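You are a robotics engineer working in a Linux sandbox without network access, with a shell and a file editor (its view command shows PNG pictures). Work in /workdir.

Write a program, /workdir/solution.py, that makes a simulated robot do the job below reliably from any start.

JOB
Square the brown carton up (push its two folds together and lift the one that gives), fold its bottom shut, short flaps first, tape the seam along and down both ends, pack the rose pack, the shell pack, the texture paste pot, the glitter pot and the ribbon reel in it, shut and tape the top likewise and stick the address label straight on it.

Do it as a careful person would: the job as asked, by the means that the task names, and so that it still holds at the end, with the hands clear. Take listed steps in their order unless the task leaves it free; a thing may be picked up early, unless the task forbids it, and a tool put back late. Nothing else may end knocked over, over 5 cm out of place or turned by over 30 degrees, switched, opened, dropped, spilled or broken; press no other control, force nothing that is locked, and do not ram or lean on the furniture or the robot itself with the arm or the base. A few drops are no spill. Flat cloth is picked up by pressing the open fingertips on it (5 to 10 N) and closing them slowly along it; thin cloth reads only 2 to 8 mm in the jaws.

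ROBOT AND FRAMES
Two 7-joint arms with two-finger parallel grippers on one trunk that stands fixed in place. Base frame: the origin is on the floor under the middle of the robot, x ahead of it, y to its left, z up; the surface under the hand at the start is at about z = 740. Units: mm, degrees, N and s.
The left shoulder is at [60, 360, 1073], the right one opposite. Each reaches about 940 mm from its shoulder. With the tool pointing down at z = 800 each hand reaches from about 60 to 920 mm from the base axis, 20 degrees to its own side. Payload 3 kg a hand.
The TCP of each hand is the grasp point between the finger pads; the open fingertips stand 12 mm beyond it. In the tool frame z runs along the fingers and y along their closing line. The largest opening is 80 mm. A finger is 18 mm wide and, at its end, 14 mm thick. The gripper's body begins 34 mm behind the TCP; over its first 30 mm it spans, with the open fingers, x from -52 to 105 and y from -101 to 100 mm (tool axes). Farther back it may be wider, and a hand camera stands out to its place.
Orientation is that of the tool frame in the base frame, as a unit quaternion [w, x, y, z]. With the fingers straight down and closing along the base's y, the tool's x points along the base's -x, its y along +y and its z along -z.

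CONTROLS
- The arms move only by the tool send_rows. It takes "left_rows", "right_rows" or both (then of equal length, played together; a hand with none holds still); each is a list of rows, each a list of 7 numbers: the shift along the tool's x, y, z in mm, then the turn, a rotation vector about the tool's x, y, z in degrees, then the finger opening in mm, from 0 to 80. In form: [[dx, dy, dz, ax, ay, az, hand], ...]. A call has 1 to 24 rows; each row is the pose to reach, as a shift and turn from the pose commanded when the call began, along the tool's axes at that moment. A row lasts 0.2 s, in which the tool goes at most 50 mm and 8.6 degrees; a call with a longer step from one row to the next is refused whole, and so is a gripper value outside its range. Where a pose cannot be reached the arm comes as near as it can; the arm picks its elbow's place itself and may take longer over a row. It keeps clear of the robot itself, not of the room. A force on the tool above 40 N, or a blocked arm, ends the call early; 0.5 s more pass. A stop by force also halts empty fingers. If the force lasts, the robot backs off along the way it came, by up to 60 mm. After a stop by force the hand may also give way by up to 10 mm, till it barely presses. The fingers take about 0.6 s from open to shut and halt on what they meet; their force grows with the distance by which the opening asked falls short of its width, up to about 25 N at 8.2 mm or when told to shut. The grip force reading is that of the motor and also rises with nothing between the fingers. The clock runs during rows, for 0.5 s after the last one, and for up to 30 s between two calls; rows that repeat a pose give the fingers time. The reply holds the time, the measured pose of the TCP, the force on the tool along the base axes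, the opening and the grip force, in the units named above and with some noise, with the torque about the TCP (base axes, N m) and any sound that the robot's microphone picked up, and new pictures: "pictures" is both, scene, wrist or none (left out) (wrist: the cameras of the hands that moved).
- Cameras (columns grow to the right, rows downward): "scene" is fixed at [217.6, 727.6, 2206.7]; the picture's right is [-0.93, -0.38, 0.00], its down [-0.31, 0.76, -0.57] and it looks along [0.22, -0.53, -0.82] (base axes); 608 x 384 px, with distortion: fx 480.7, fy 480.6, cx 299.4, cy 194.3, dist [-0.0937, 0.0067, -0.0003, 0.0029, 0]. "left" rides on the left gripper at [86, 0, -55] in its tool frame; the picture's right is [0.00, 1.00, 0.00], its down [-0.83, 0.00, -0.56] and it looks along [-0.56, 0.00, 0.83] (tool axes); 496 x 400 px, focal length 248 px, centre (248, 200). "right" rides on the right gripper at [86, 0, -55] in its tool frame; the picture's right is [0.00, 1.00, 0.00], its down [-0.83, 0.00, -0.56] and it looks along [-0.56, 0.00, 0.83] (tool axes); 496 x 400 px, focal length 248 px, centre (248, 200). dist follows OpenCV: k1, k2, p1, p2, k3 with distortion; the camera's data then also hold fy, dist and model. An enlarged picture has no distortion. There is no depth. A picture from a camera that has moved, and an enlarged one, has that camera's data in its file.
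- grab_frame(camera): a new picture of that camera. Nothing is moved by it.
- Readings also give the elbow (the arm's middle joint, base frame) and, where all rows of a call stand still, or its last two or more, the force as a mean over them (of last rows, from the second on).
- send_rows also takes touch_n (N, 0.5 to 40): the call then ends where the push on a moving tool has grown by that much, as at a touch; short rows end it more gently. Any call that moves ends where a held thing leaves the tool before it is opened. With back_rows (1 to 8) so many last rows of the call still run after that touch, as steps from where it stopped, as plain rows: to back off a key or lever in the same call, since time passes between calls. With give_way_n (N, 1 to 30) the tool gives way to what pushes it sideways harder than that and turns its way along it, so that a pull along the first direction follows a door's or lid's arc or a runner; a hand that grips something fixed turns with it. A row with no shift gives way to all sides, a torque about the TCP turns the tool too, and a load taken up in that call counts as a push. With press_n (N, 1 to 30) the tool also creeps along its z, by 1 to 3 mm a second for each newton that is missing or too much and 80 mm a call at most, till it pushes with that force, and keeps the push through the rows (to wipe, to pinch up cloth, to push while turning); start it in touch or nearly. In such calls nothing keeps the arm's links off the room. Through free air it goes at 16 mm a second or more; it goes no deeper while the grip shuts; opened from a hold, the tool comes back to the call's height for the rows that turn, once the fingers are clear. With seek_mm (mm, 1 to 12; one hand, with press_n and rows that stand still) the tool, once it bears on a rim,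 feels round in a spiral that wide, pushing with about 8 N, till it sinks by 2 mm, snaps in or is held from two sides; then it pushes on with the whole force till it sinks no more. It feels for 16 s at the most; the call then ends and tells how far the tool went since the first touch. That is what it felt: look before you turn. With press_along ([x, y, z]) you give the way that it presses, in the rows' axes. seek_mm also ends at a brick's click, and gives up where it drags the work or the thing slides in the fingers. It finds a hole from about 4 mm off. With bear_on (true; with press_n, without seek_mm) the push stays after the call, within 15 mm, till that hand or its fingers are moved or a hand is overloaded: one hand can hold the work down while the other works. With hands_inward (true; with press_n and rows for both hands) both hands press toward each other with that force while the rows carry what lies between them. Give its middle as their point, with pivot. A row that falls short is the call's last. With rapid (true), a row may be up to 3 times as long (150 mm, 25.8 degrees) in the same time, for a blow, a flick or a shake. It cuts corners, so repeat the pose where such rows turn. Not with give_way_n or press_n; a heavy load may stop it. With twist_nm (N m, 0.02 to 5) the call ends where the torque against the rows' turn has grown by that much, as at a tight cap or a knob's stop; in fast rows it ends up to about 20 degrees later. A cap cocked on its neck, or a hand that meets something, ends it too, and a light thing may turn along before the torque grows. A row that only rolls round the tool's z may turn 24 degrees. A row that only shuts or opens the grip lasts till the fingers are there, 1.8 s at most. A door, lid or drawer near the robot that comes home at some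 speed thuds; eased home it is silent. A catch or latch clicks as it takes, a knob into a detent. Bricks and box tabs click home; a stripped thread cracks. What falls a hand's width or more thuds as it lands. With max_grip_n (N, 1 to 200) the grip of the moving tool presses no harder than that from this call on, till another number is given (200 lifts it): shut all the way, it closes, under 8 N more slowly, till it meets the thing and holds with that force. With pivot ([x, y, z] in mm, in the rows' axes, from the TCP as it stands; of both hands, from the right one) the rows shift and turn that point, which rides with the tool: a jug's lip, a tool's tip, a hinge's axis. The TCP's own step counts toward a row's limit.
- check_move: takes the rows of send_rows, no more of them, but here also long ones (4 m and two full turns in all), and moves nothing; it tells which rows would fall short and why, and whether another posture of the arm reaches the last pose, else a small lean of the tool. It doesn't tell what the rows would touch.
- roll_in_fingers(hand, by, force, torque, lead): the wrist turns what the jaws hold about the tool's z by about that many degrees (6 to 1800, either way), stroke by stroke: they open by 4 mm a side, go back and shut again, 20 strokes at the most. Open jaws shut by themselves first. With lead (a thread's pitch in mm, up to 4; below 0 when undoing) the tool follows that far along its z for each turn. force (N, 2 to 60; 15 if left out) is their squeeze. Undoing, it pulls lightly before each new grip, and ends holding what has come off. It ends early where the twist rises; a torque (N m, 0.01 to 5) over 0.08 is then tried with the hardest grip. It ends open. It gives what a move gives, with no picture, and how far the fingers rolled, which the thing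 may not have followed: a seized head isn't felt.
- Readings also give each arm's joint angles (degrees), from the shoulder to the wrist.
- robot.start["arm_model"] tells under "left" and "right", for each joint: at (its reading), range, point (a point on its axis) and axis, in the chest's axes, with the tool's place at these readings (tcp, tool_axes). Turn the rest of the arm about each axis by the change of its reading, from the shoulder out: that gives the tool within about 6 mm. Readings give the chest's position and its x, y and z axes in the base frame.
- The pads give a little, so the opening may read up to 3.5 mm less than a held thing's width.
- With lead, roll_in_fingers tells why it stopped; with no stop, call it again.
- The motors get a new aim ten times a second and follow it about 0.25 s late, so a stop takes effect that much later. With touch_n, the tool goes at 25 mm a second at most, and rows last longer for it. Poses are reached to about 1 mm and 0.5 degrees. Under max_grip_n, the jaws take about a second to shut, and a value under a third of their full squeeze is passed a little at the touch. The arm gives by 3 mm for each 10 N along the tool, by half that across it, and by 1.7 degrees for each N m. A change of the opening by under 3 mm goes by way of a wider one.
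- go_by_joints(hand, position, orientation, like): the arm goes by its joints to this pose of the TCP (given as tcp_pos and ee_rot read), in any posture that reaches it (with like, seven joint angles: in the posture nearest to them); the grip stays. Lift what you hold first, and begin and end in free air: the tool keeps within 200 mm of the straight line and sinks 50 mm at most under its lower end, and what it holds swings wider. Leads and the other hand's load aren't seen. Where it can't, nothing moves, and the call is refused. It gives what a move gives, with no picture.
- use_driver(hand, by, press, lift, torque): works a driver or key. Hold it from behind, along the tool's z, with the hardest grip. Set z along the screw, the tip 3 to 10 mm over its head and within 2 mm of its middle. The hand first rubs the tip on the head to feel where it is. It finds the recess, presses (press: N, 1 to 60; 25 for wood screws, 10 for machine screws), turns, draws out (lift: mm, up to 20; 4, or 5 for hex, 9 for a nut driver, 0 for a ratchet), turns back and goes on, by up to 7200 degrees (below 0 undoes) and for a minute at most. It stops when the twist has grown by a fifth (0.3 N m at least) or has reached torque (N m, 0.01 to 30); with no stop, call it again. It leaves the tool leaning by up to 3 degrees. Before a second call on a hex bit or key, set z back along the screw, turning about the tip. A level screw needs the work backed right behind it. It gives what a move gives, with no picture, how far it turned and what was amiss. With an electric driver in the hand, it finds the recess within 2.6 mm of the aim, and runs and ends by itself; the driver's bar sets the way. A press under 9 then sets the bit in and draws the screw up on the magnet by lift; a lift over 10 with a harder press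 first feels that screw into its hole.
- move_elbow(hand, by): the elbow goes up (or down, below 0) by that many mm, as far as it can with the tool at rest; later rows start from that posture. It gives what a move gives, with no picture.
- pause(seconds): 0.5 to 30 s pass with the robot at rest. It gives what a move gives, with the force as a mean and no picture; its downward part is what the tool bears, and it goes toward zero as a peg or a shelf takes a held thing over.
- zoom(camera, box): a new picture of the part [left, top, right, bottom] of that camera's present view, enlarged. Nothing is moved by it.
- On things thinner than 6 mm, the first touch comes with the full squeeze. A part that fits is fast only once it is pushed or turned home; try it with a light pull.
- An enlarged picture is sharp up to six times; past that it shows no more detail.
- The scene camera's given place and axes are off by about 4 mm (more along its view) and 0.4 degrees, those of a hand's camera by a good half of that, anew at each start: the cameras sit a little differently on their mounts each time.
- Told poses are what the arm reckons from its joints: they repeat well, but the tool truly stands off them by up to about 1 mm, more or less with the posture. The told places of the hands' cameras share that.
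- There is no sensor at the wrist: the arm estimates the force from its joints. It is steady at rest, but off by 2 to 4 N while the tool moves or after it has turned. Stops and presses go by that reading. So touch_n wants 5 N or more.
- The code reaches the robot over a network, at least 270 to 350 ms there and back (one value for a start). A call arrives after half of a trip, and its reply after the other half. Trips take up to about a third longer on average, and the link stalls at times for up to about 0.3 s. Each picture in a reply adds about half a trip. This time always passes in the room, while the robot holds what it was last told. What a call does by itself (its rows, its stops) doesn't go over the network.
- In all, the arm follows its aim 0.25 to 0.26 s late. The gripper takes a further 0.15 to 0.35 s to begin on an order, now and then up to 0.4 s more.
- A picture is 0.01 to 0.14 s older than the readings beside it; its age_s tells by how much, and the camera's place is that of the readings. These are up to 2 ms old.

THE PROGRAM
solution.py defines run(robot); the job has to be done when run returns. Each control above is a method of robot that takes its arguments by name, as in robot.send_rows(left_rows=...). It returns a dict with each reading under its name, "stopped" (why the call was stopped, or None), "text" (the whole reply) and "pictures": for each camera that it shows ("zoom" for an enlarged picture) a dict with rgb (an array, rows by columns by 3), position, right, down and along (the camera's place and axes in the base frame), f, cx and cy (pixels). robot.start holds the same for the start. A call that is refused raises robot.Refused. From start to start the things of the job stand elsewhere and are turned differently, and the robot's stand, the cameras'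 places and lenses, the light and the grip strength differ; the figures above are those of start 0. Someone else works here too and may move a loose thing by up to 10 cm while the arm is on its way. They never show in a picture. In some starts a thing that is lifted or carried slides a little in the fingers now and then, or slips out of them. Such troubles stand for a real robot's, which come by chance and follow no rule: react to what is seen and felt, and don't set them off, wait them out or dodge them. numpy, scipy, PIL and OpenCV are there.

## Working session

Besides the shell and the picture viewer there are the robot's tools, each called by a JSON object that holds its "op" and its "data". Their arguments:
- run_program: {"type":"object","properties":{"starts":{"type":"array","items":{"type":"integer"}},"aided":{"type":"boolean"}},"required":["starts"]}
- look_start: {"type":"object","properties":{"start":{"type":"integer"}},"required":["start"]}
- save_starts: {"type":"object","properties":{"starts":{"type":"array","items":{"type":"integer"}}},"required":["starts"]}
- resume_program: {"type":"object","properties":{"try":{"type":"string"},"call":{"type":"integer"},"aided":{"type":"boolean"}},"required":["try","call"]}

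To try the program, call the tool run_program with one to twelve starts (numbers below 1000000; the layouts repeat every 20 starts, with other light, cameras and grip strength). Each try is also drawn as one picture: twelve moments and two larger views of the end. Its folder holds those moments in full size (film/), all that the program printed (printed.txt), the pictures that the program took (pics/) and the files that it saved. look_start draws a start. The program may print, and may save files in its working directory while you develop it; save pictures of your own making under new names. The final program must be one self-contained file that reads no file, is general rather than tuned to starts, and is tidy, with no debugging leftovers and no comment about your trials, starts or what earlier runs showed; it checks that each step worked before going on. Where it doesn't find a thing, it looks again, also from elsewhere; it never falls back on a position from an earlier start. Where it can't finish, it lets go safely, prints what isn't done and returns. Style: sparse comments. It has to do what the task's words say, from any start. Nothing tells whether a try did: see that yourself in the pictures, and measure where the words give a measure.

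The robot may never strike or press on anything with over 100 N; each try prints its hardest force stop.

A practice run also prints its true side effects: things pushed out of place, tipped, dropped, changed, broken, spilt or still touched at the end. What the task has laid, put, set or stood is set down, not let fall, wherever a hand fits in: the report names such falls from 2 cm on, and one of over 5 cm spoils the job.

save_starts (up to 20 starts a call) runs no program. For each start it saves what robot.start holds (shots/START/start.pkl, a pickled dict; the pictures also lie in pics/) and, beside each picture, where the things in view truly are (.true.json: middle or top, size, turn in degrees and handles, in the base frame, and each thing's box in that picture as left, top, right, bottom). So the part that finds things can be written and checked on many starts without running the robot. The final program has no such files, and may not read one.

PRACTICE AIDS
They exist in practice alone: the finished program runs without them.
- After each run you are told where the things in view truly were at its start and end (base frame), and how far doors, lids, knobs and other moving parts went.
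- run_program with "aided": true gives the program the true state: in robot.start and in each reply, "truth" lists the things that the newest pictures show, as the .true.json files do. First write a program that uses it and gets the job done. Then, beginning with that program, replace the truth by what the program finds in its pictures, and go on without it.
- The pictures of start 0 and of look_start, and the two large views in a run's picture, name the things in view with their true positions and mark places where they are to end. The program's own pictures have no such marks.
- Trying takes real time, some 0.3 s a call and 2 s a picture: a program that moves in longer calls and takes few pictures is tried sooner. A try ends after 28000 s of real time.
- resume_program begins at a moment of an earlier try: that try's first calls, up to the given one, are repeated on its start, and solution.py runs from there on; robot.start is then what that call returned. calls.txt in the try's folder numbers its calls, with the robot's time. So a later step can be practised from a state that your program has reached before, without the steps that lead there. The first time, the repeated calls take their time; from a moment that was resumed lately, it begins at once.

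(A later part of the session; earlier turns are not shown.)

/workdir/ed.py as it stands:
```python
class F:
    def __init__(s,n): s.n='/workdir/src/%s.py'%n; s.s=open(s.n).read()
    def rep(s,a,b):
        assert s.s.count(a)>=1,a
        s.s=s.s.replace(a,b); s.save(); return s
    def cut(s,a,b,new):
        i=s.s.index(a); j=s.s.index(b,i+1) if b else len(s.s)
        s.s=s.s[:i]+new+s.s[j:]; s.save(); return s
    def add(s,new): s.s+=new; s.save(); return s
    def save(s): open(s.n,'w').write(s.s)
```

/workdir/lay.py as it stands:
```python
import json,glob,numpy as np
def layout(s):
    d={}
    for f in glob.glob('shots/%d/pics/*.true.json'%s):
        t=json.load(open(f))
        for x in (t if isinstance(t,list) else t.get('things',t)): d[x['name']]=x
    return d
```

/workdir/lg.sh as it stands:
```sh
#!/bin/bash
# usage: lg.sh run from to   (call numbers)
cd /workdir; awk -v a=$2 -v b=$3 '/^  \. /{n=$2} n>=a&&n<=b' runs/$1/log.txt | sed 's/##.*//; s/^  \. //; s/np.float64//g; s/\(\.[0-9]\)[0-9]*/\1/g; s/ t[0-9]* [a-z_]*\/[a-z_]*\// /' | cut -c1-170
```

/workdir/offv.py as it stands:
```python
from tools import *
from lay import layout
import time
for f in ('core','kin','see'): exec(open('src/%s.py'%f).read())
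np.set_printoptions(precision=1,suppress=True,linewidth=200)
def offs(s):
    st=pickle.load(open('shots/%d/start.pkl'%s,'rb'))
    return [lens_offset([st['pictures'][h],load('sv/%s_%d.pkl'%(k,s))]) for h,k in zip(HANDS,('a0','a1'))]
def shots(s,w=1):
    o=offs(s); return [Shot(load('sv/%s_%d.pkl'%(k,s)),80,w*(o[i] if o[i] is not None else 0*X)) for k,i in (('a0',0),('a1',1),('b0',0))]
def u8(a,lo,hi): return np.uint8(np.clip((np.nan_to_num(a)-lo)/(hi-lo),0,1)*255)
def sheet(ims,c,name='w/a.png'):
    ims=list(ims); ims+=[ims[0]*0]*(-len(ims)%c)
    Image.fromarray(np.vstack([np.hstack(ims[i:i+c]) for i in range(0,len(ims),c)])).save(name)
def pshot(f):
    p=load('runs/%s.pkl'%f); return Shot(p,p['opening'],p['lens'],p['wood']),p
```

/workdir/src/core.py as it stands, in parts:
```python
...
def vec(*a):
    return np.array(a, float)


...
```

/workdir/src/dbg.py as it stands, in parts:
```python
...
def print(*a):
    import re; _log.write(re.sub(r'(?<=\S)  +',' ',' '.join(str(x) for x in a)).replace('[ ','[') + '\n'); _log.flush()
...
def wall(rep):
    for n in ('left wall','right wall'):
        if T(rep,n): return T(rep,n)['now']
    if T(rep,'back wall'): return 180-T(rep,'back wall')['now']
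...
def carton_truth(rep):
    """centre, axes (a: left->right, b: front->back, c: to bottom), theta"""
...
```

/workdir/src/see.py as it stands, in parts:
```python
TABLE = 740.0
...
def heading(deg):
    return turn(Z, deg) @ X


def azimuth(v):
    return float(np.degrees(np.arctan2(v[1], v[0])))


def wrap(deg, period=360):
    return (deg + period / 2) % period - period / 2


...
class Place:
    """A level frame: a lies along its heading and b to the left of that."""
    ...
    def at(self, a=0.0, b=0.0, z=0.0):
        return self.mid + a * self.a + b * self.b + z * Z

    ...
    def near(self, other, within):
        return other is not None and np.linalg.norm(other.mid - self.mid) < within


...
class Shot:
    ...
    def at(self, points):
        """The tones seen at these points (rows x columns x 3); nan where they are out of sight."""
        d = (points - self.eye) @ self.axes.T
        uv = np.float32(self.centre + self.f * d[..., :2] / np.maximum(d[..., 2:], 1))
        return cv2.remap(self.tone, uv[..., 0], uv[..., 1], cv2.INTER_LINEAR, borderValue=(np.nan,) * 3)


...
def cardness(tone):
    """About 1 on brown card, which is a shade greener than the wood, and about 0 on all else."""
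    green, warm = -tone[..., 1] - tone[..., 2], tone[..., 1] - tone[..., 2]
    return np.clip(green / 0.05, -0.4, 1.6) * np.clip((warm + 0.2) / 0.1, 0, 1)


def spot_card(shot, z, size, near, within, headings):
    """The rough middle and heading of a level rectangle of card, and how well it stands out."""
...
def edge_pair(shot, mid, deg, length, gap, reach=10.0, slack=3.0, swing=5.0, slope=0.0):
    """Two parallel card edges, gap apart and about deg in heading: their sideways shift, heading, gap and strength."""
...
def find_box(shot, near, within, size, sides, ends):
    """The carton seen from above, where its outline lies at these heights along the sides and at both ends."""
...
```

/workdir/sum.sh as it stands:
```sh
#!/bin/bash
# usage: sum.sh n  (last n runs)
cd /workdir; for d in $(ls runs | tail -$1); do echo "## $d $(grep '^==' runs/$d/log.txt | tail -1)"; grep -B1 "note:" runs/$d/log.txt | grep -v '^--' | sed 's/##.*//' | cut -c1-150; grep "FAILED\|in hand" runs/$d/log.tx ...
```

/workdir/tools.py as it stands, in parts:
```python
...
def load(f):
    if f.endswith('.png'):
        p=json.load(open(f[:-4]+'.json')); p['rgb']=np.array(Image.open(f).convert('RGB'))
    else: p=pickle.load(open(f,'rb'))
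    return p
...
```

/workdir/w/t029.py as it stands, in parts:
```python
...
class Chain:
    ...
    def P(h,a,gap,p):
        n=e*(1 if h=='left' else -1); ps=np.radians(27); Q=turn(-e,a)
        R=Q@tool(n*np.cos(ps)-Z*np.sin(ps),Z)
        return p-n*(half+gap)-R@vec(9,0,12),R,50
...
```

{"op": "run_program", "data": {"starts": [211,214,215,216,217,218], "aided": true}}

```text
start 211: the program ran to its end; ended at 1016 s after 414 calls; force stops 0; side effects: rose pack was let fall 3 cm into its place; picture: runs/079_start211/film.png
truly, at the start (base frame, mm): brown carton middle [618.0, -166.0, 742.0], turned -103.0 degrees; rose pack middle [527.0, 223.0, 761.0], turned -92.0 degrees; brown carton inside top [574.0, -156.0, 813.0], turned -103.0 degrees; shell pack middle [524.0, 103.0, 759.0], turned -92.0 degrees; texture paste pot middle [617.0, 240.0, 766.0], turned -92.0 degrees; glitter pot middle [615.0, 160.0, 765.0], turned -92.0 degrees; ribbon reel middle [613.0, 80.0, 759.0], turned -92.0 degrees; address label middle [773.0, 106.0, 815.0], turned -65.0 degrees; order board middle [570.0, 161.0, 743.0], turned -92.0 degrees; brown carton left bottom flap middle [544.0, -118.0, 748.0], turned to 0.0 degrees (shut 90.0, open 0.0); brown carton front bottom flap middle [533.0, -147.0, 742.0], turned to 0.0 degrees (shut 90.0, open 0.0); brown carton left wall middle [624.0, -136.0, 748.0], turned to 2.0 degrees (shut 90.0, open 0.0); brown carton back bottom flap middle [503.0, -283.0, 751.0], turned to 0.0 degrees (shut 90.0, open 0.0); brown carton back wall middle [587.0, -302.0, 751.0], turned to 178.0 degrees (shut 90.0, open 0.0); brown carton left top flap middle [705.0, -154.0, 748.0], turned to 0.0 degrees (shut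 90.0, open 0.0); brown carton front top flap middle [702.0, -184.0, 742.0], turned to 0.0 degrees (shut 90.0, open 0.0)
truly, at the end (base frame, mm): brown carton middle [578.0, -262.0, 792.0], turned -168.0 degrees; address label middle [550.0, -160.0, 845.0], turned -77.0 degrees; brown carton right top flap middle [495.0, -205.0, 839.0], turned to 89.9 degrees (shut 90.0, open 0.0); brown carton front top flap middle [570.0, -227.0, 843.0], turned to 90.2 degrees (shut 90.0, open 0.0)
truly, parts that move: brown carton left bottom flap turns from 90 (shut) to 0 (open) degrees: 0 at the start, 0 to 113.7 on the way, 89.7 at the end; brown carton front bottom flap turns from 90 (shut) to 0 (open) degrees: 0 at the start, -0.6 to 90.3 on the way, 90 at the end; brown carton left wall turns from 90 (shut) to 0 (open) degrees: 2 at the start, 2 to 135 on the way, 87.6 at the end; brown carton back bottom flap turns from 90 (shut) to 0 (open) degrees: 0 at the start, -1.4 to 90.3 on the way, 90 at the end; brown carton back wall turns from 90 (shut) to 0 (open) degrees: 178 at the start, 45 to 178 on the way, 92.4 at the end; brown carton left top flap turns from 90 (shut) to 0 (open) degrees: 0 at the start, -0.5 to 110.5 on the way, 89.9 at the end; brown carton front top flap turns from 90 (shut) to 0 (open) degrees: 0 at the start, -98 to 90.3 on the way, 90.2 at the end; brown carton back top flap turns from 90 (shut) to 0 (open) degrees: 0 at the start, -98.3 to 90.3 on the way, 90.2 at the end

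start 214: the program ran to its end; ended at 1013 s after 413 calls; force stops 0; side effects: rose pack was let fall 3 cm into its place; shell pack was let fall 3 cm into its place; picture: runs/079_start214/film.png
truly, at the start (base frame, mm): rose pack middle [505.0, 277.0, 761.0], turned 84.0 degrees; brown carton inside top [617.0, -85.0, 813.0], turned 170.0 degrees; shell pack middle [518.0, 396.0, 759.0], turned 84.0 degrees; texture paste pot middle [414.0, 266.0, 766.0], turned 84.0 degrees; glitter pot middle [422.0, 346.0, 765.0], turned 84.0 degrees; ribbon reel middle [430.0, 425.0, 759.0], turned 84.0 degrees; address label middle [600.0, 134.0, 815.0], turned -88.0 degrees; brown carton back wall middle [471.0, -104.0, 751.0], turned to 178.0 degrees (shut 90.0, open 0.0); brown carton back top flap middle [456.0, -189.0, 751.0], turned to 0.0 degrees (shut 90.0, open 0.0); brown carton back bottom flap middle [486.0, -19.0, 751.0], turned to 0.0 degrees (shut 90.0, open 0.0); brown carton left wall middle [638.0, -134.0, 748.0], turned to 2.0 degrees (shut 90.0, open 0.0); order board middle [467.0, 341.0, 743.0], turned 84.0 degrees; brown carton front top flap middle [594.0, -214.0, 742.0], turned to 0.0 degrees (shut 90.0, open 0.0); brown carton right bottom flap middle [456.0, -18.0, 744.0], turned to -0.0 degrees (shut 90.0, open 0.0); brown carton left top flap middle [624.0, -215.0, 748.0], turned to 0.0 degrees (shut 90.0, open 0.0); brown carton front bottom flap middle [624.0, -44.0, 742.0], turned to 0.0 degrees (shut 90.0, open 0.0)
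truly, at the end (base frame, mm): brown carton middle [562.0, -265.0, 792.0], turned -167.0 degrees; address label middle [539.0, -164.0, 845.0], turned -76.0 degrees; teal tape gun middle [584.0, -514.0, 769.0], turned -3.0 degrees; brown carton right top flap middle [479.0, -209.0, 839.0], turned to 89.9 degrees (shut 90.0, open 0.0); brown carton front top flap middle [554.0, -230.0, 843.0], turned to 90.2 degrees (shut 90.0, open 0.0); brown carton right wall middle [444.0, -218.0, 792.0], turned to 87.8 degrees (shut 90.0, open 0.0)
truly, parts that move: brown carton back wall turns from 90 (shut) to 0 (open) degrees: 178 at the start, 45 to 178 on the way, 92.2 at the end; brown carton back top flap turns from 90 (shut) to 0 (open) degrees: 0 at the start, -98.3 to 90.3 on the way, 90.2 at the end; brown carton back bottom flap turns from 90 (shut) to 0 (open) degrees: 0 at the start, -1.5 to 90.3 on the way, 90 at the end; brown carton left wall turns from 90 (shut) to 0 (open) degrees: 2 at the start, 2 to 135 on the way, 87.8 at the end; brown carton front top flap turns from 90 (shut) to 0 (open) degrees: 0 at the start, -97.5 to 90.3 on the way, 90.2 at the end; brown carton right bottom flap turns from 90 (shut) to 0 (open) degrees: -0 at the start, -0 to 113.8 on the way, 89.7 at the end; brown carton left top flap turns from 90 (shut) to 0 (open) degrees: 0 at the start, -1.2 to 110.4 on the way, 89.9 at the end; brown carton front bottom flap turns from 90 (shut) to 0 (open) degrees: 0 at the start, -0.4 to 90.3 on the way, 90 at the end

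start 215: the program ran to its end; ended at 295 s after 126 calls; force stops 0; side effects: ck carton back bottom is still touched; ck carton front bottom is still touched; ck gun is still touched; picture: runs/079_start215/film.png
truly, at the start (base frame, mm): rose pack middle [358.0, 129.0, 761.0], turned -74.0 degrees; brown carton inside top [563.0, -240.0, 813.0], turned 174.0 degrees; shell pack middle [392.0, 14.0, 759.0], turned -74.0 degrees; texture paste pot middle [439.0, 174.0, 766.0], turned -74.0 degrees; glitter pot middle [461.0, 97.0, 765.0], turned -74.0 degrees; ribbon reel middle [484.0, 20.0, 759.0], turned -74.0 degrees; address label middle [643.0, 65.0, 815.0], turned -110.0 degrees; brown carton back wall middle [419.0, -269.0, 751.0], turned to 178.0 degrees (shut 90.0, open 0.0); brown carton back bottom flap middle [429.0, -184.0, 751.0], turned to 0.0 degrees (shut 90.0, open 0.0); label feeder middle [679.0, 52.0, 777.0], turned -110.0 degrees; brown carton front bottom flap middle [568.0, -199.0, 742.0], turned to 0.0 degrees (shut 90.0, open 0.0); brown carton back top flap middle [410.0, -355.0, 751.0], turned to 0.0 degrees (shut 90.0, open 0.0); brown carton left wall middle [588.0, -288.0, 748.0], turned to 2.0 degrees (shut 90.0, open 0.0); brown carton left bottom flap middle [597.0, -206.0, 748.0], turned to 0.0 degrees (shut 90.0, open 0.0); brown carton right top flap middle [381.0, -348.0, 744.0], turned to -0.0 degrees (shut 90.0, open 0.0); brown carton front top flap middle [549.0, -370.0, 742.0], turned to 0.0 degrees (shut 90.0, open 0.0)
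truly, at the end (base frame, mm): brown carton middle [555.0, -386.0, 861.0], turned 9.0 degrees; rose pack middle [358.0, 129.0, 761.0], turned -74.0 degrees; brown carton inside top [544.0, -315.0, 906.0], turned 9.0 degrees; shell pack middle [392.0, 14.0, 759.0], turned -74.0 degrees; texture paste pot middle [439.0, 174.0, 766.0], turned -74.0 degrees; glitter pot middle [461.0, 97.0, 765.0], turned -74.0 degrees; ribbon reel middle [484.0, 20.0, 759.0], turned -74.0 degrees; address label middle [643.0, 65.0, 815.0], turned -110.0 degrees; brown carton left bottom flap middle [481.0, -326.0, 908.0], turned to 90.0 degrees (shut 90.0, open 0.0); teal tape gun middle [630.0, -301.0, 1060.0], turned 9.0 degrees; brown carton left wall middle [446.0, -330.0, 861.0], turned to 87.6 degrees (shut 90.0, open 0.0); brown carton back bottom flap middle [544.0, -279.0, 912.0], turned to 90.3 degrees (shut 90.0, open 0.0); brown carton front bottom flap middle [549.0, -351.0, 912.0], turned to 90.3 degrees (shut 90.0, open 0.0); brown carton back wall middle [538.0, -243.0, 861.0], turned to 92.4 degrees (shut 90.0, open 0.0); brown carton left top flap middle [446.0, -330.0, 779.0], turned to 0.0 degrees (shut 90.0, open 0.0); brown carton back top flap middle [538.0, -243.0, 775.0], turned to -0.4 degrees (shut 90.0, open 0.0)
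truly, parts that move: brown carton back wall turns from 90 (shut) to 0 (open) degrees: 178 at the start, 45 to 178 on the way, 92.4 at the end; brown carton back bottom flap turns from 90 (shut) to 0 (open) degrees: 0 at the start, -1.5 to 90.3 on the way, 90.3 at the end; brown carton front bottom flap turns from 90 (shut) to 0 (open) degrees: 0 at the start, -0.5 to 90.3 on the way, 90.3 at the end; brown carton back top flap turns from 90 (shut) to 0 (open) degrees: 0 at the start, -0.6 to 2.7 on the way, -0.4 at the end; brown carton left wall turns from 90 (shut) to 0 (open) degrees: 2 at the start, 2 to 135 on the way, 87.6 at the end; brown carton left bottom flap turns from 90 (shut) to 0 (open) degrees: 0 at the start, 0 to 113.8 on the way, 90 at the end; brown carton right top flap turns from 90 (shut) to 0 (open) degrees: -0 at the start, -0 to -0 on the way, 0 at the end; brown carton front top flap turns from 90 (shut) to 0 (open) degrees: 0 at the start, 0 to 2.6 on the way, 2.4 at the end

start 216: the program ran to its end; ended at 1032 s after 416 calls; force stops 0; side effects: rose pack was let fall 3 cm into its place; ribbon reel was let fall 2 cm into its place; picture: runs/079_start216/film.png
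truly, at the start (base frame, mm): rose pack middle [544.0, 139.0, 761.0], turned 65.0 degrees; brown carton inside top [544.0, -278.0, 813.0], turned -17.0 degrees; shell pack middle [594.0, 248.0, 759.0], turned 65.0 degrees; texture paste pot middle [454.0, 158.0, 766.0], turned 65.0 degrees; glitter pot middle [487.0, 231.0, 765.0], turned 65.0 degrees; ribbon reel middle [520.0, 303.0, 759.0], turned 66.0 degrees; address label middle [714.0, 90.0, 815.0], turned -82.0 degrees; order board middle [528.0, 212.0, 743.0], turned 65.0 degrees; brown carton left bottom flap middle [504.0, -305.0, 748.0], turned to 0.0 degrees (shut 90.0, open 0.0); label feeder middle [751.0, 95.0, 777.0], turned -82.0 degrees; brown carton front bottom flap middle [532.0, -318.0, 742.0], turned to 0.0 degrees (shut 90.0, open 0.0); brown carton left wall middle [528.0, -226.0, 748.0], turned to 2.0 degrees (shut 90.0, open 0.0); brown carton back bottom flap middle [666.0, -358.0, 751.0], turned to 0.0 degrees (shut 90.0, open 0.0); brown carton back wall middle [690.0, -275.0, 751.0], turned to 178.0 degrees (shut 90.0, open 0.0); brown carton right bottom flap middle [696.0, -363.0, 744.0], turned to -0.0 degrees (shut 90.0, open 0.0); brown carton left top flap middle [551.0, -147.0, 748.0], turned to 0.0 degrees (shut 90.0, open 0.0)
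truly, at the end (base frame, mm): brown carton middle [558.0, -264.0, 792.0], turned -167.0 degrees; address label middle [530.0, -164.0, 845.0], turned -77.0 degrees; order board middle [528.0, 212.0, 743.0], turned 65.0 degrees; brown carton right top flap middle [474.0, -209.0, 839.0], turned to 89.9 degrees (shut 90.0, open 0.0); brown carton front top flap middle [550.0, -229.0, 843.0], turned to 90.2 degrees (shut 90.0, open 0.0); brown carton right wall middle [440.0, -218.0, 792.0], turned to 87.7 degrees (shut 90.0, open 0.0)
truly, parts that move: brown carton left bottom flap turns from 90 (shut) to 0 (open) degrees: 0 at the start, 0 to 114 on the way, 89.7 at the end; brown carton front bottom flap turns from 90 (shut) to 0 (open) degrees: 0 at the start, -0.4 to 90.3 on the way, 90 at the end; brown carton left wall turns from 90 (shut) to 0 (open) degrees: 2 at the start, 2 to 135 on the way, 87.7 at the end; brown carton back bottom flap turns from 90 (shut) to 0 (open) degrees: 0 at the start, -1.5 to 90.3 on the way, 90 at the end; brown carton back wall turns from 90 (shut) to 0 (open) degrees: 178 at the start, 45 to 178 on the way, 92.3 at the end; brown carton right bottom flap turns from 90 (shut) to 0 (open) degrees: -0 at the start, -0 to 113.7 on the way, 89.7 at the end; brown carton left top flap turns from 90 (shut) to 0 (open) degrees: 0 at the start, -0.8 to 110.5 on the way, 89.9 at the end; brown carton back top flap turns from 90 (shut) to 0 (open) degrees: 0 at the start, -98.2 to 90.3 on the way, 90.2 at the end

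start 217: the program ran to its end; ended at 601 s after 254 calls; force stops 0; side effects: none; picture: runs/079_start217/film.png
truly, at the start (base frame, mm): brown carton middle [601.0, -227.0, 742.0], turned -76.0 degrees; rose pack middle [469.0, 167.0, 761.0], turned -90.0 degrees; brown carton inside top [557.0, -238.0, 813.0], turned -76.0 degrees; shell pack middle [468.0, 47.0, 759.0], turned -90.0 degrees; texture paste pot middle [560.0, 186.0, 766.0], turned -90.0 degrees; glitter pot middle [559.0, 106.0, 765.0], turned -90.0 degrees; ribbon reel middle [558.0, 26.0, 759.0], turned -90.0 degrees; address label middle [692.0, 57.0, 815.0], turned -108.0 degrees; order board middle [514.0, 107.0, 743.0], turned -90.0 degrees; brown carton left bottom flap middle [513.0, -218.0, 748.0], turned to 0.0 degrees (shut 90.0, open 0.0); brown carton front bottom flap middle [517.0, -248.0, 742.0], turned to 0.0 degrees (shut 90.0, open 0.0); brown carton left wall middle [593.0, -198.0, 748.0], turned to 2.0 degrees (shut 90.0, open 0.0); brown carton back bottom flap middle [550.0, -384.0, 751.0], turned to 0.0 degrees (shut 90.0, open 0.0); label feeder middle [728.0, 45.0, 777.0], turned -108.0 degrees; brown carton back wall middle [634.0, -363.0, 751.0], turned to 178.0 degrees (shut 90.0, open 0.0); brown carton left top flap middle [673.0, -178.0, 748.0], turned to 0.0 degrees (shut 90.0, open 0.0)
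truly, at the end (base frame, mm): brown carton middle [567.0, -286.0, 792.0], turned -168.0 degrees; rose pack middle [507.0, -225.0, 762.0], turned -168.0 degrees; brown carton inside top [552.0, -216.0, 748.0], turned -168.0 degrees; shell pack middle [604.0, -204.0, 760.0], turned -167.0 degrees; texture paste pot middle [607.0, -208.0, 793.0], turned -123.0 degrees; glitter pot middle [559.0, 106.0, 765.0], turned -91.0 degrees; ribbon reel middle [558.0, 26.0, 759.0], turned -91.0 degrees; address label middle [692.0, 57.0, 815.0], turned -108.0 degrees; brown carton right top flap middle [450.0, -237.0, 875.0], turned to 0.1 degrees (shut 90.0, open 0.0); brown carton back top flap middle [526.0, -120.0, 866.0], turned to -49.7 degrees (shut 90.0, open 0.0); brown carton front top flap middle [573.0, -313.0, 866.0], turned to -49.9 degrees (shut 90.0, open 0.0); brown carton left top flap middle [649.0, -195.0, 875.0], turned to -0.4 degrees (shut 90.0, open 0.0); brown carton right wall middle [450.0, -237.0, 792.0], turned to 87.4 degrees (shut 90.0, open 0.0); brown carton back wall middle [532.0, -147.0, 792.0], turned to 92.6 degrees (shut 90.0, open 0.0); brown carton right bottom flap middle [484.0, -229.0, 745.0], turned to 89.7 degrees (shut 90.0, open 0.0); brown carton left wall middle [649.0, -195.0, 792.0], turned to 87.4 degrees (shut 90.0, open 0.0)
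truly, parts that move: brown carton left bottom flap turns from 90 (shut) to 0 (open) degrees: 0 at the start, 0 to 113.7 on the way, 89.7 at the end; brown carton front bottom flap turns from 90 (shut) to 0 (open) degrees: 0 at the start, -0.1 to 90.4 on the way, 90.1 at the end; brown carton left wall turns from 90 (shut) to 0 (open) degrees: 2 at the start, 2 to 135 on the way, 87.4 at the end; brown carton back bottom flap turns from 90 (shut) to 0 (open) degrees: 0 at the start, -1.5 to 90.3 on the way, 90 at the end; brown carton back wall turns from 90 (shut) to 0 (open) degrees: 178 at the start, 45 to 178 on the way, 92.6 at the end; brown carton left top flap turns from 90 (shut) to 0 (open) degrees: 0 at the start, -0.4 to 0 on the way, -0.4 at the end; brown carton back top flap turns from 90 (shut) to 0 (open) degrees: 0 at the start, -97.7 to 2.1 on the way, -49.7 at the end; brown carton front top flap turns from 90 (shut) to 0 (open) degrees: 0 at the start, -98.2 to 2.7 on the way, -49.9 at the end

start 218: the program ran to its end; ended at 1098 s after 464 calls; force stops 0; side effects: rose pack was let fall 3 cm into its place; shell pack was let fall 2 cm into its place; picture: runs/079_start218/film.png
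truly, at the start (base frame, mm): brown carton middle [730.0, -287.0, 742.0], turned -120.0 degrees; rose pack middle [643.0, 4.0, 761.0], turned 88.0 degrees; brown carton inside top [691.0, -265.0, 813.0], turned -120.0 degrees; shell pack middle [648.0, 124.0, 759.0], turned 88.0 degrees; texture paste pot middle [553.0, -12.0, 766.0], turned 88.0 degrees; glitter pot middle [556.0, 68.0, 765.0], turned 88.0 degrees; ribbon reel middle [559.0, 148.0, 759.0], turned 88.0 degrees; address label middle [756.0, -2.0, 815.0], turned -62.0 degrees; brown carton back bottom flap middle [586.0, -366.0, 751.0], turned to 0.0 degrees (shut 90.0, open 0.0); brown carton front bottom flap middle [655.0, -244.0, 742.0], turned to 0.0 degrees (shut 90.0, open 0.0); brown carton right bottom flap middle [574.0, -394.0, 744.0], turned to -0.0 degrees (shut 90.0, open 0.0); brown carton left bottom flap middle [673.0, -220.0, 748.0], turned to 0.0 degrees (shut 90.0, open 0.0); brown carton back wall middle [661.0, -409.0, 751.0], turned to 178.0 degrees (shut 90.0, open 0.0); order board middle [601.0, 66.0, 743.0], turned 88.0 degrees; brown carton right wall middle [646.0, -435.0, 744.0], turned to 2.0 degrees (shut 90.0, open 0.0); brown carton left wall middle [745.0, -261.0, 748.0], turned to 2.0 degrees (shut 90.0, open 0.0)
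truly, at the end (base frame, mm): brown carton middle [620.0, -338.0, 792.0], turned -171.0 degrees; address label middle [600.0, -237.0, 845.0], turned -81.0 degrees; brown carton right top flap middle [541.0, -276.0, 839.0], turned to 89.9 degrees (shut 90.0, open 0.0); brown carton front top flap middle [615.0, -303.0, 843.0], turned to 90.2 degrees (shut 90.0, open 0.0); brown carton right wall middle [506.0, -283.0, 792.0], turned to 87.5 degrees (shut 90.0, open 0.0); brown carton back top flap middle [598.0, -232.0, 843.0], turned to 90.2 degrees (shut 90.0, open 0.0)
truly, parts that move: brown carton back bottom flap turns from 90 (shut) to 0 (open) degrees: 0 at the start, -2 to 90.3 on the way, 90 at the end; brown carton front bottom flap turns from 90 (shut) to 0 (open) degrees: 0 at the start, -0.7 to 90.3 on the way, 90 at the end; brown carton right bottom flap turns from 90 (shut) to 0 (open) degrees: -0 at the start, -0.1 to 113.1 on the way, 89.7 at the end; brown carton left bottom flap turns from 90 (shut) to 0 (open) degrees: 0 at the start, 0 to 112.9 on the way, 89.7 at the end; brown carton back wall turns from 90 (shut) to 0 (open) degrees: 178 at the start, 45 to 178 on the way, 92.5 at the end; brown carton right wall turns from 90 (shut) to 0 (open) degrees: 2 at the start, 2 to 135 on the way, 87.5 at the end; brown carton left wall turns from 90 (shut) to 0 (open) degrees: 2 at the start, 2 to 135 on the way, 87.5 at the end; brown carton back top flap turns from 90 (shut) to 0 (open) degrees: 0 at the start, -96.6 to 90.3 on the way, 90.2 at the end
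```

```bash
cd /workdir; ./sum.sh 6 | grep -v "in hand"; ./lg.sh 079_start215 117 126; grep -A12 "^  . 123 " runs/079_start215/log.txt | grep -o '##.*'; echo; ./lg.sh 079_start217 246 254
```

```text
## 079_start211 == label t=1010.8
  . 333 t816 tape/use_gun/take_gun:984 | r [674 -600 946] F[-3 2 0] w0.0 
   note: stopped in row 12 (right hand): the held thing left the tool; the commanded pose is now the measured one
## 079_start214 == label t=1007.4
## 079_start215 == fold1 t=234.1
FAILED tape1 Stuck('the roller does not meet the flaps') tape:995/use_gun:1013/roll_tape:1057
## 079_start216 == label t=1027.1
## 079_start217 == shell t=542.1
FAILED paste Stuck('the carton does not look as it should') pack:1241/see_spread:1230/see_box:1492/see_box:754
## 079_start218 == label t=1093.0
  . 215 t528 pack/stow:1219 | r [645 94 1005] F[-1 -1 0] w13.7 
   note: stopped in row 2 (right hand): the held thing left the tool; the commanded pose is now the measured one
117 roll:1031 | r [692 -292 1074] F[2 0 -7] w22.0 
118 roll:1031 | r [730 -286 1138] F[-1 0 -7] w22.0 
  p16 right tape/use_gun/roll_tape
    in hand ((-0.2), (-1.1)) (array([-27.9, 17.9, -0. ]), 90) grip 36.1
120 roll:1031 | r [723 -287 1026] F[0 -1 -7] w22.0 
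121 roll:1031 | r [686 -293 1075] F[6 0 -7] w22.0 heard: rip
122 roll:1031 | r [600 -305 1100] F[-1 -1 -7] w22.0 
123 roll_tape:1056 | r [601 -305 1074] F[4 1 -1] w22.0 heard: rip
FAILED tape1 Stuck('the roller does not meet the flaps') tape:995/use_gun:1013/roll_tape:1057
      true [546. -314. 861.] az 9 up 1.0 th 88 kb=90 lb=90 fb=90 
      true [546. -314. 861.] az 9 up 1.0 th 88 kb=90 lb=90 fb=90 
      true [546. -314. 861.] az 9 up 1.0 th 88 kb=90 lb=90 fb=90 
## r[-56 29 44 112 60 95 18]390

246 jump:157 JUMP | l [458 -217 1172] F[0 -2 0] w79.8 
  p32 left pack/see_spread/see_box/see_box
248 ready:171 | l [484 -225 1067] F[0 -1 0] w79.8 
  p33 left pack/see_spread/see_box/see_box
250 ready:171 | l [484 -225 1067] F[-1 -1 0] w79.8 
  p34 left pack/see_spread/see_box/see_box
FAILED paste Stuck('the carton does not look as it should') pack:1241/see_spread:1230/see_box:1492/see_box:754
      true [549. -216. 792.] az -168 up -1.0 th 87 rb=90 kt=-50 ft=-50 
      true [549. -216. 792.] az -168 up -1.0 th 87 rb=90 kt=-50 ft=-50 
      true [549. -216. 792.] az -168 up -1.0 th 87 rb=90 kt=-50 ft=-50 
```

```bash
cd /workdir && for r in runs/079_* runs/074_*; do grep -B1 -A1 "roll_tape:10[25][67] " $r/log.txt | grep -v "^--" | sed 's/##.*//; s/.*| r \[[-0-9]* [-0-9]* //; s/ w2.*//' | paste - - - - - - | sed "s/^/${r:14} $(grep -o 'grip [0-9]*' $r/log.txt | head -1) /"; done; python3 - <<'E'
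from offv import *
fs=['079_start217/p%d'%k for k in (27,30,31,32,33,34)]
ims=[]
for f in fs:
    s,p=pshot(f); n=p['near']; near=Place(n['mid'],n['deg'],TABLE); ims.append(np.asarray(p['rgb']))
    size,sides,ends=(206,256,8),148,(170,170); within=110
    above = s.eye[2] - TABLE
    outline = size[0] * (above - sides) / (above - np.mean(ends)), size[1]
    score, mid, deg = spot_card(s, TABLE + sides, outline, near.mid, within, near.deg + np.arange(-45, 46, 3))
    print(f,p['by'][-3:],p['wood'],round(score,2),mid,deg,np.round(edge_pair(s, mid, deg, size[0] - 30, size[1], reach=16, slack=size[2]),2).tolist())
sheet(ims[:4],2)
E
```

```text
211 grip 35 1100] F[-1 -2 -4]	1088] F[0 0 -5]	1087] F[2 0 5]	1030] F[1 -2 -4]	1020] F[-2 -2 -2]	1019] F[1 -1 6]
214 grip 39 1100] F[2 -2 -6]	1089] F[0 0 -1]	1088] F[1 0 7]	1031] F[1 -1 -6]	1020] F[0 0 -3]	1018] F[3 0 3]
215 grip 36 1100] F[-1 -1 -7]	1074] F[4 1 -1]	FAILED tape1 Stuck('the roller does not meet the flaps') tape:995/use_gun:1013/roll_tape:1057			
216 grip 35 1100] F[1 0 -4]	1090] F[-2 0 -1]	1088] F[0 0 8]	1031] F[0 -1 -4]	1020] F[0 2 0]	1019] F[1 1 4]
217 grip 28 1100] F[-3 0 -7]	1090] F[0 1 -2]	1088] F[2 2 5]			
218 grip 30 1099] F[-2 0 -6]	1089] F[1 0 -3]	1088] F[2 0 3]	1031] F[-2 2 -5]	1020] F[0 -1 -4]	1019] F[1 0 4]
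079_start217/p27 ['see_spread', 'see_box', 'see_box'] [ 0.3 -0.4] 0.59 [ 550.9 -218.1  888. ] 12.0 [1.0, 12.0, 256.0, 0.84]
079_start217/p30 ['see_spread', 'see_box', 'see_box'] [ 0.2 -0.3] 0.51 [ 546.7 -209.9  888. ] 0.0 [-4.5, -0.5, 254.0, 0.21]
079_start217/p31 ['see_spread', 'see_box', 'see_box'] [ 0.2 -0.3] 0.51 [ 546.7 -209.9  888. ] 0.0 [-3.5, 1.5, 256.0, 0.21]
079_start217/p32 ['see_spread', 'see_box', 'see_box'] [ 0.2 -0.3] 0.43 [ 530.7 -221.9  888. ] 12.0 [0.0, 12.5, 256.0, 0.45]
079_start217/p33 ['see_spread', 'see_box', 'see_box'] [ 0.2 -0.3] 0.48 [ 540.1 -213.9  888. ] 0.5 [-4.0, -1.0, 255.0, 0.22]
079_start217/p34 ['see_spread', 'see_box', 'see_box'] [ 0.2 -0.3] 0.48 [ 540.1 -209.9  888. ] 0.5 [-9.0, -1.0, 257.0, 0.23]
```

View /workdir/w/a.png

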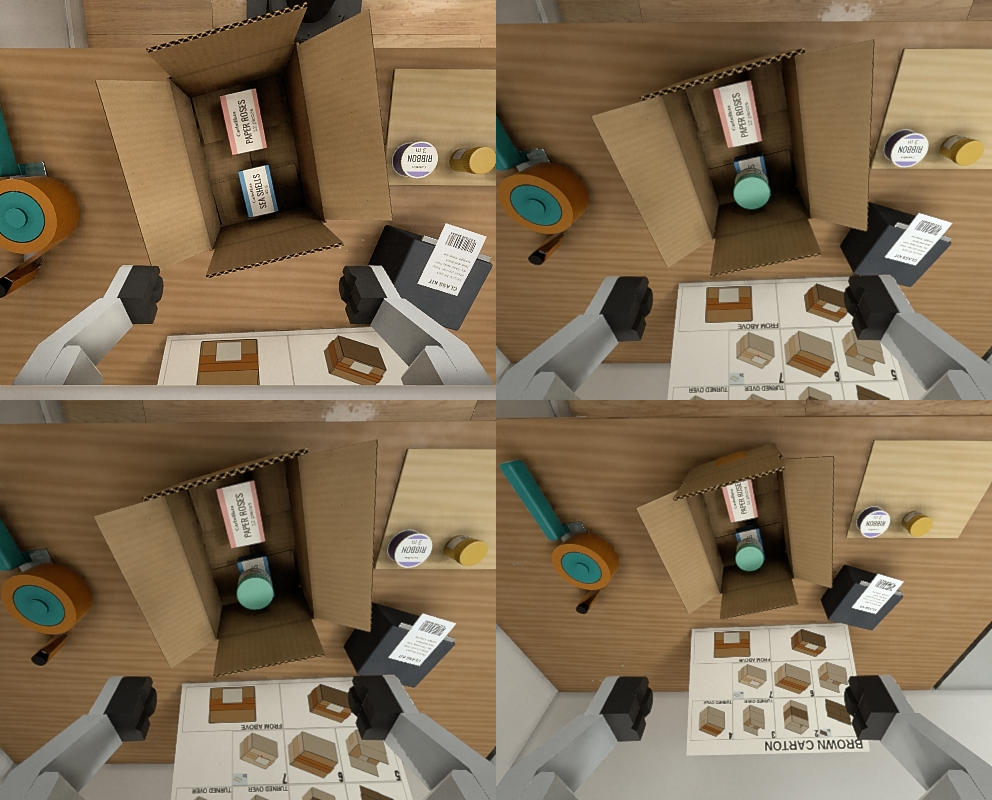

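```bash
cd /workdir && ./lg.sh 079_start215 98 108 | cut -c1-120; for r in 079_start211 079_start216 079_start218; do grep -B4 "roll_tape:1056 " runs/$r/log.txt | head -5| sed 's/##.*//' | cut -c1-130; done; python3 - <<'E'
from offv import *
s,p=pshot('079_start217/p30'); c=u8(cardness(cv2.blur(np.nan_to_num(s.tone),(3,3))),-.4,1.6)
s,p=pshot('079_start217/p27'); d=u8(cardness(cv2.blur(np.nan_to_num(s.tone),(3,3))),-.4,1.6)
ims=[np.dstack([c]*3),np.dstack([d]*3)]+[np.asarray(Image.open('runs/079_start215/f0%s.png'%k).convert('RGB')) for k in ('left','right')]
sheet(ims,2)
E
```

```text
98 ready:171 | r [605 -310 1068] F[-1 -1 0] w79.6 
  p12 right fold/see_box/see_box
     f1.2 true [547. -314. 861.] az 9 up 1.0 th 88 B ERR [18. 3.4] -0.4 skew -5.5
== fold1 t=234.1
100 ready:171 | r [467 -655 1038] F[0 -1 1] w79.6 
101 take_gun:972 | r [466 -654 919] F[-1 0 1] w79.6 
  p13 right tape/use_gun/take_gun
103 take_gun:976 | r [466 -657 824] F[0 0 2] w55.7 
104 take_gun:977 | r [465 -657 769] F[1 0 -2] w55.7 
105 take_gun:979 | r [471 -657 769] F[-1 -1 1] w24.6 
106 take_gun:980 | r [483 -656 768] F[-1 0 1] w24.6 
107 take_gun:981 | r [483 -655 769] F[0 0 0] w22.0 
108 take_gun:984 | r [484 -655 1069] F[0 0 -7] w22.0 
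    in hand (np.float64(1.9351167415319157), np.float64(-0.14614920865818348)) (array([-28. , 17.6, 0.1]), 91) grip 35.7
  . 111 t265 use_gun/roll_tape/roll:1031 | r [724 -154 1026] F[-3 -2 -5] w21.9 
  . 112 t268 use_gun/roll_tape/roll:1031 | r [701 -160 1074] F[5 -2 -7] w22.1 heard: rip
  . 113 t272 use_gun/roll_tape/roll:1031 | r [600 -179 1100] F[-1 -2 -4] w21.9 
  . 114 t274 tape/use_gun/roll_tape:1056 | r [602 -180 1088] F[0 0 -5] w21.9 heard: rip
    in hand (np.float64(-0.271558172814896), np.float64(-1.1004225776214263)) (array([-27.5, 17.6, 0.2]), 90) grip 35.7
  . 111 t265 use_gun/roll_tape/roll:1031 | r [714 -156 1026] F[-1 0 -5] w21.9 
  . 112 t268 use_gun/roll_tape/roll:1031 | r [691 -162 1074] F[6 0 -6] w22.2 heard: rip
  . 113 t272 use_gun/roll_tape/roll:1031 | r [590 -178 1100] F[1 0 -4] w21.9 
  . 114 t274 tape/use_gun/roll_tape:1056 | r [591 -178 1090] F[-2 0 -1] w21.9 heard: rip
    in hand (np.float64(0.8193445232634782), np.float64(-0.22498327098553084)) (array([-27.8, 17. , 0.8]), 91) grip 30.0
  . 111 t258 use_gun/roll_tape/roll:1031 | r [777 -250 1026] F[-2 2 -6] w21.8 
  . 112 t262 use_gun/roll_tape/roll:1031 | r [753 -252 1074] F[3 1 -7] w22.5 heard: rip
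  . 113 t265 use_gun/roll_tape/roll:1031 | r [653 -262 1099] F[-2 0 -6] w21.8 
  . 114 t267 tape/use_gun/roll_tape:1056 | r [652 -262 1089] F[1 0 -3] w21.8 heard: rip
```

View /workdir/w/a.png

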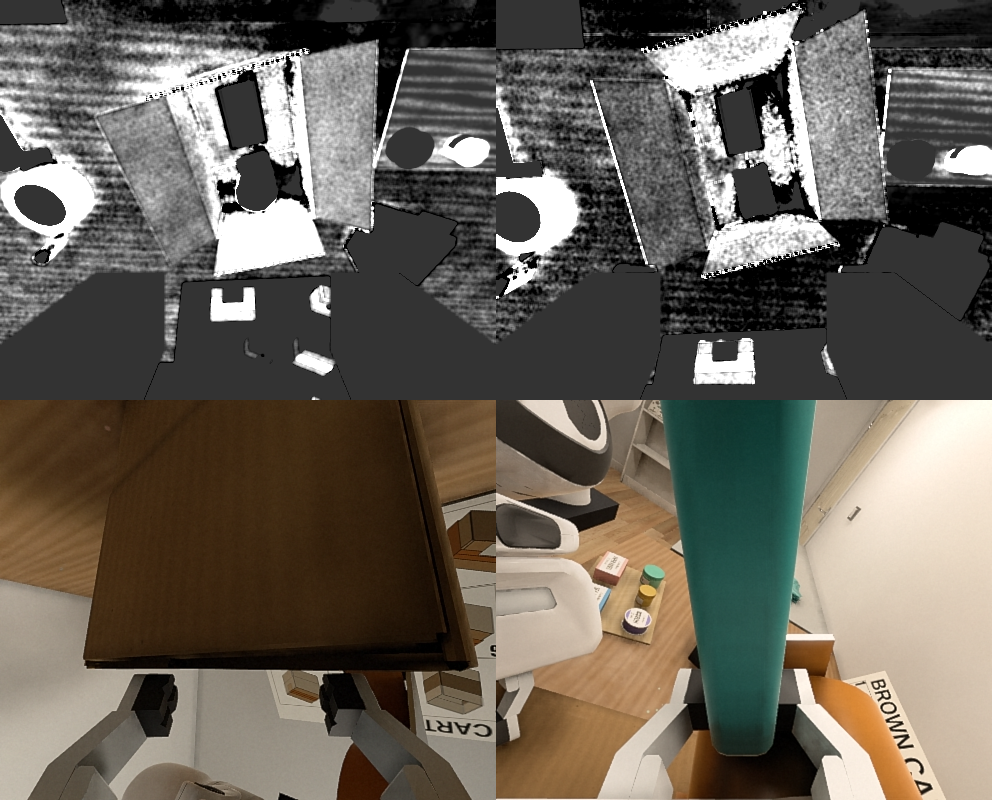

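```bash
cd /workdir && cat > w/evb.py <<'E'
from offv import *
import glob,re
exec('\n'.join(l for l in re.findall(r'^def (?:T|wall|carton_truth)\(.*?(?=^def )',open('src/dbg.py').read(),re.S|re.M)))
ON_FLAPS,ON_BOTTOM=121.7,52.45
def cases():
    out=[]
    for d in sorted(glob.glob('runs/*')):
        if int(d[5:8])<50: continue
        k={}
        for f in sorted(glob.glob(d+'/p[0-9]*.pkl')):
            p=load(f)
            if 'see_box' not in p.get('by',[]) or not p['truth'] or wall(p) is None: continue
            c,R,th=carton_truth(p); fl={''.join(w[0] if w!='back' else 'k' for w in x['name'].split()[2:-1]):x['now'] for x in p['truth'] if 'flap' in x['name']}
            by=p['by']; st=p['step']; az=azimuth(R[:,0])
            if th<70: continue
            lv=ON_FLAPS if R[2,2]>0 else ON_BOTTOM; e='b' if R[2,2]>0 else 't'; rim=lv+ON_FLAPS
            long=fl.get('k'+e,fl.get('f'+e,0))
            if abs(R[2,2])<0.9:
                if 'square' in by: continue
                kind='side'; args=((170,145,3),207,(207,207)); az=azimuth(R[:,2]); c=c-R[:,2]*33.5
            elif long>80: kind='shut'+'H'*('fold' in by); args=((201,145,2),lv+ON_BOTTOM,(lv+ON_BOTTOM,)*2)
            elif long<-30: kind='spread'; args=((206,256,8),148,(170,170))
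            elif abs(long)<25:
                n=sum(fl.get(s+e,0)>20 for s in 'lr'); kind='open%d'%n
                args=((206,152,14),rim,[(rim-4,)*2,(rim-4,lv+46.7),(lv+46.7,)*2][n])
            else: continue
            out.append((f[5:-4],kind,args,c,az))
    return out
if __name__=='__main__':
    C=cases(); pickle.dump(C,open('w/boxcases.pkl','wb'))
    import collections; print(collections.Counter(c[1] for c in C))
E
python3 - < w/evb.py; python3 - <<'E'
from offv import *
s,p=pshot('079_start215/p12'); c=u8(cardness(cv2.blur(np.nan_to_num(s.tone),(3,3))),-.4,1.6)
sheet([np.asarray(p['rgb']),np.dstack([c]*3)],2)
E
```

```text
Counter({'spread': 156, 'open0': 88, 'shut': 76, 'open1': 43, 'open2': 43, 'shutH': 41, 'side': 21})
```

View /workdir/w/a.png

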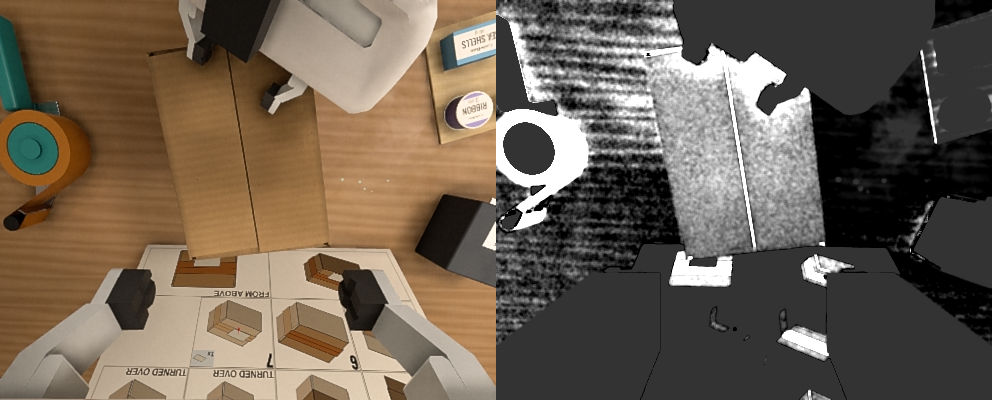

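```bash
cd /workdir && cat > w/evc.py <<'E'
from offv import *
import collections,multiprocessing as mp
cv2.setNumThreads(1)
C=load('w/boxcases.pkl')
def one(i):
    f,kind,args,c,az=C[i]; s,p=pshot(f); n=p['near']; near=Place(n['mid'],n['deg'],TABLE)
    if JIT:
        r=np.random.RandomState(i); near=Place(near.mid+r.uniform(-JIT,JIT,3),near.deg+r.uniform(-15,15),TABLE)
    b=find_box(s,near,110 if s.eye[2]-TABLE-args[1]<280 else 200,*args)
    if not b: return None
    d=b.mid-c; return d@b.a,d@b.b,wrap(b.deg-az,180),b.skew,b.fit,np.linalg.norm((near.mid-c)[:2])
def report(jit=0,lim=6):
    global JIT; JIT=jit
    with mp.Pool(2) as P: R=P.map(one,range(len(C)))
    by=collections.defaultdict(list)
    for c,r in zip(C,R):
        if r: by[c[1]].append(r)
    for k,v in by.items():
        v=np.array(v); print(k,len(v),'mean',v.mean(0)[:5],'sd',v.std(0)[:5],'minfit %.2f'%v[:,4].min(),'prior',np.percentile(v[:,5],[50,95,100]))
    for c,r in zip(C,R):
        if not r or max(abs(r[0]-np.median(np.array(by[c[1]])[:,0])),abs(r[1]),abs(r[2])*2)>lim: print('  ',c[0],c[1],r and np.array(r))
E
(cat w/evc.py; echo "report()") | python3 -
```

```text
open0 88 mean [-0.  -0.2  0.  -1.3  3.9] sd [2.  1.  0.3 4.  0.5] minfit 2.27 prior [ 1.3  9.3 18.4]
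open1 43 mean [ 0.1  0.1  0.  -0.7  3.6] sd [1.1 1.  0.3 2.5 0.3] minfit 2.63 prior [6.8 9.1 9.6]
open2 43 mean [ 0.2 -0.   0.1 -0.8  3.5] sd [0.8 1.1 0.2 2.6 0.3] minfit 2.69 prior [3.4 5.  5.1]
shutH 41 mean [ 0.6  0.2  0.2 -0.7  2.2] sd [2.9 0.6 0.3 2.5 0.2] minfit 1.23 prior [3.2 8.7 9.6]
side 21 mean [-0.7 -3.6  0.1  0.4  3. ] sd [0.6 1.6 0.3 0.5 0.2] minfit 2.58 prior [1.3 2.  3. ]
shut 76 mean [-0.2  0.1  0.  -0.4  2.5] sd [0.7 0.7 0.3 2.3 0.1] minfit 1.97 prior [ 1.7 11.4 13.4]
spread 140 mean [-0.2 -3.8  0.1  2.1  2.3] sd [ 3.8 15.9  0.8  1.5  0.5] minfit 0.90 prior [ 1.5 16.5 73.7]
   053_start1/p18 open0 [-16.3  -0.6   0.    1.    2.3  18.4]
   062_start110/p20 spread [  4.4 -73.1   0.2   2.5   1.8   1.3]
   062_start110/p25 spread [  4.3 -73.5   0.2   2.5   1.8   1.7]
   062_start110/p30 spread [  5.5 -72.6  -0.3   3.5   1.8   0.9]
   062_start110/p35 spread [  4.5 -73.    0.2   2.    1.8   1.7]
   062_start110/p40 spread [  5.5 -71.7  -0.3   3.5   1.8   1.8]
   062_start110/p48 spread [  5.3 -72.8  -0.3   3.    1.9   2.1]
   062_start110/p51 spread [  5.5 -72.2  -0.3   3.5   1.8   2. ]
   067_start201/p09 spread None
   067_start201/p10 spread None
   067_start201/p14 spread None
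   067_start201/p15 spread None
   067_start201/p19 spread None
   067_start201/p20 spread None
   074_start212/p27 spread [-11.2  -3.    0.   -9.    1.6   1.1]
   074_start212/p30 spread [-13.2  -3.3  -7.   -4.5   1.1  11.4]
   074_start212/p33 spread [ 3.8 -6.6 -5.   7.   1.3 13.6]
   074_start229/p19 side [-0.5 -6.2  0.4  0.5  3.3  1.8]
   079_start214/p27 spread None
   079_start214/p28 spread None
   079_start214/p32 spread None
   079_start214/p33 spread None
   079_start214/p40 spread None
   079_start214/p41 spread None
   079_start215/p12 shutH [18.3  0.7 -0.4 -5.5  1.2  5. ]
   079_start217/p30 spread None
   079_start217/p31 spread None
   079_start217/p32 spread [-33.5  -1.4   0.7  -6.    0.9   2.3]
   079_start217/p33 spread None
   079_start217/p34 spread None
```

```bash
cd /workdir && cp src/see.py w/see_before.py && python3 - <<'E'
from ed import F
F('see').cut("            hue = -side * gaussian","        for d in range(-int(2 * slack)",'''            hue, light, warm = (np.nan_to_num(gaussian_filter1d(v, blur * pixel, order=1)).reshape(5, 12, -1).mean(axis=1) * 2.5 * blur * pixel
                                for v, blur in ((cardness(tone), 4), (tone[..., 0], 1.4), (tone[..., 1] - tone[..., 2], 3)))
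            step = np.hypot(light, warm)
            sides.append(np.mean(HW * np.tanh(-2 * side * hue) + step / (step + 0.08), axis=0))
''').cut("    shift, lean, _, one = edge_pair","def find_sleeve",'''    boxes = []
    for mid, deg, bonus in ((near.at(z=sides), near.deg, 0.1), (mid, deg, 0)):
        shift, lean, _, one = edge_pair(shot, mid, deg, size[0] - 30, size[1], reach=16, slack=size[2])
        mid = vec(*(mid + shift * heading(deg + 90))[:2], TABLE + np.mean(ends))
        shift, deg, _, other = edge_pair(shot, mid, lean - 90, 122, size[0], 22, 1.5, 9, ends[1] - ends[0])
        boxes.append(Place(mid + shift * heading(lean), lean, TABLE))
        boxes[-1].skew, boxes[-1].fit = deg + 90 - lean, np.mean([*one, *other]) + bonus / 4
        boxes[-1].parts = one, other
    return max(boxes, key=lambda box: box.fit)


''').rep("gap + d, min(one[k], other[k])","gap + d, (one[k], other[k])")
E
(cat w/evc.py; echo "np.set_printoptions(precision=2); HW=0.3; report()") | python3 -
```

```text
multiprocessing.pool.RemoteTraceback: 
"""
Traceback (most recent call last):
  File "<stdin>", line 9, in one
  File "<string>", line 204, in find_box
  File "<string>", line 171, in edge_pair
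NameError: name 'HW' is not defined
"""

The above exception was the direct cause of the following exception:

Traceback (most recent call last):
  File "<stdin>", line 22, in <module>
  File "<stdin>", line 14, in report
NameError: name 'HW' is not defined
```

```bash
cd /workdir && (cat w/evc.py; echo "import offv; np.set_printoptions(precision=2); offv.HW=0.3; report()") | python3 - 2>&1 | tail -40
```

```text
open0 88 mean [-0.23 -0.08  0.01 -1.31  1.15] sd [1.91 0.73 0.22 3.96 0.05] minfit 1.03 prior [ 1.35  9.31 18.35]
open1 43 mean [ 0.1   0.38  0.03 -0.62  1.09] sd [0.9  0.96 0.21 2.54 0.05] minfit 0.97 prior [6.75 9.13 9.64]
open2 43 mean [ 0.32  0.26  0.02 -0.52  1.03] sd [0.81 0.97 0.22 2.67 0.04] minfit 0.92 prior [3.36 4.98 5.06]
shutH 41 mean [ 0.31  0.37  0.22 -0.6   0.8 ] sd [0.86 0.55 0.28 2.27 0.04] minfit 0.71 prior [3.16 8.73 9.58]
side 21 mean [-0.67 -3.2   0.45  0.07  0.99] sd [0.67 1.49 0.21 0.44 0.04] minfit 0.92 prior [1.35 1.99 2.97]
shut 76 mean [-0.05  0.43  0.09 -0.34  0.88] sd [0.67 0.69 0.29 2.24 0.04] minfit 0.78 prior [ 1.72 11.43 13.38]
spread 156 mean [0.18 0.24 0.07 2.32 0.98] sd [1.88 1.11 0.82 1.03 0.07] minfit 0.70 prior [ 1.68 33.51 73.67]
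   053_start1/p18 open0 [-16.18  -0.91   0.04   0.     1.03  18.35]
   079_start217/p33 spread [ 3.35  2.74 -6.31  9.    0.7  33.51]
   079_start217/p34 spread [ 3.89  2.74 -6.31  9.    0.7  33.51]
```

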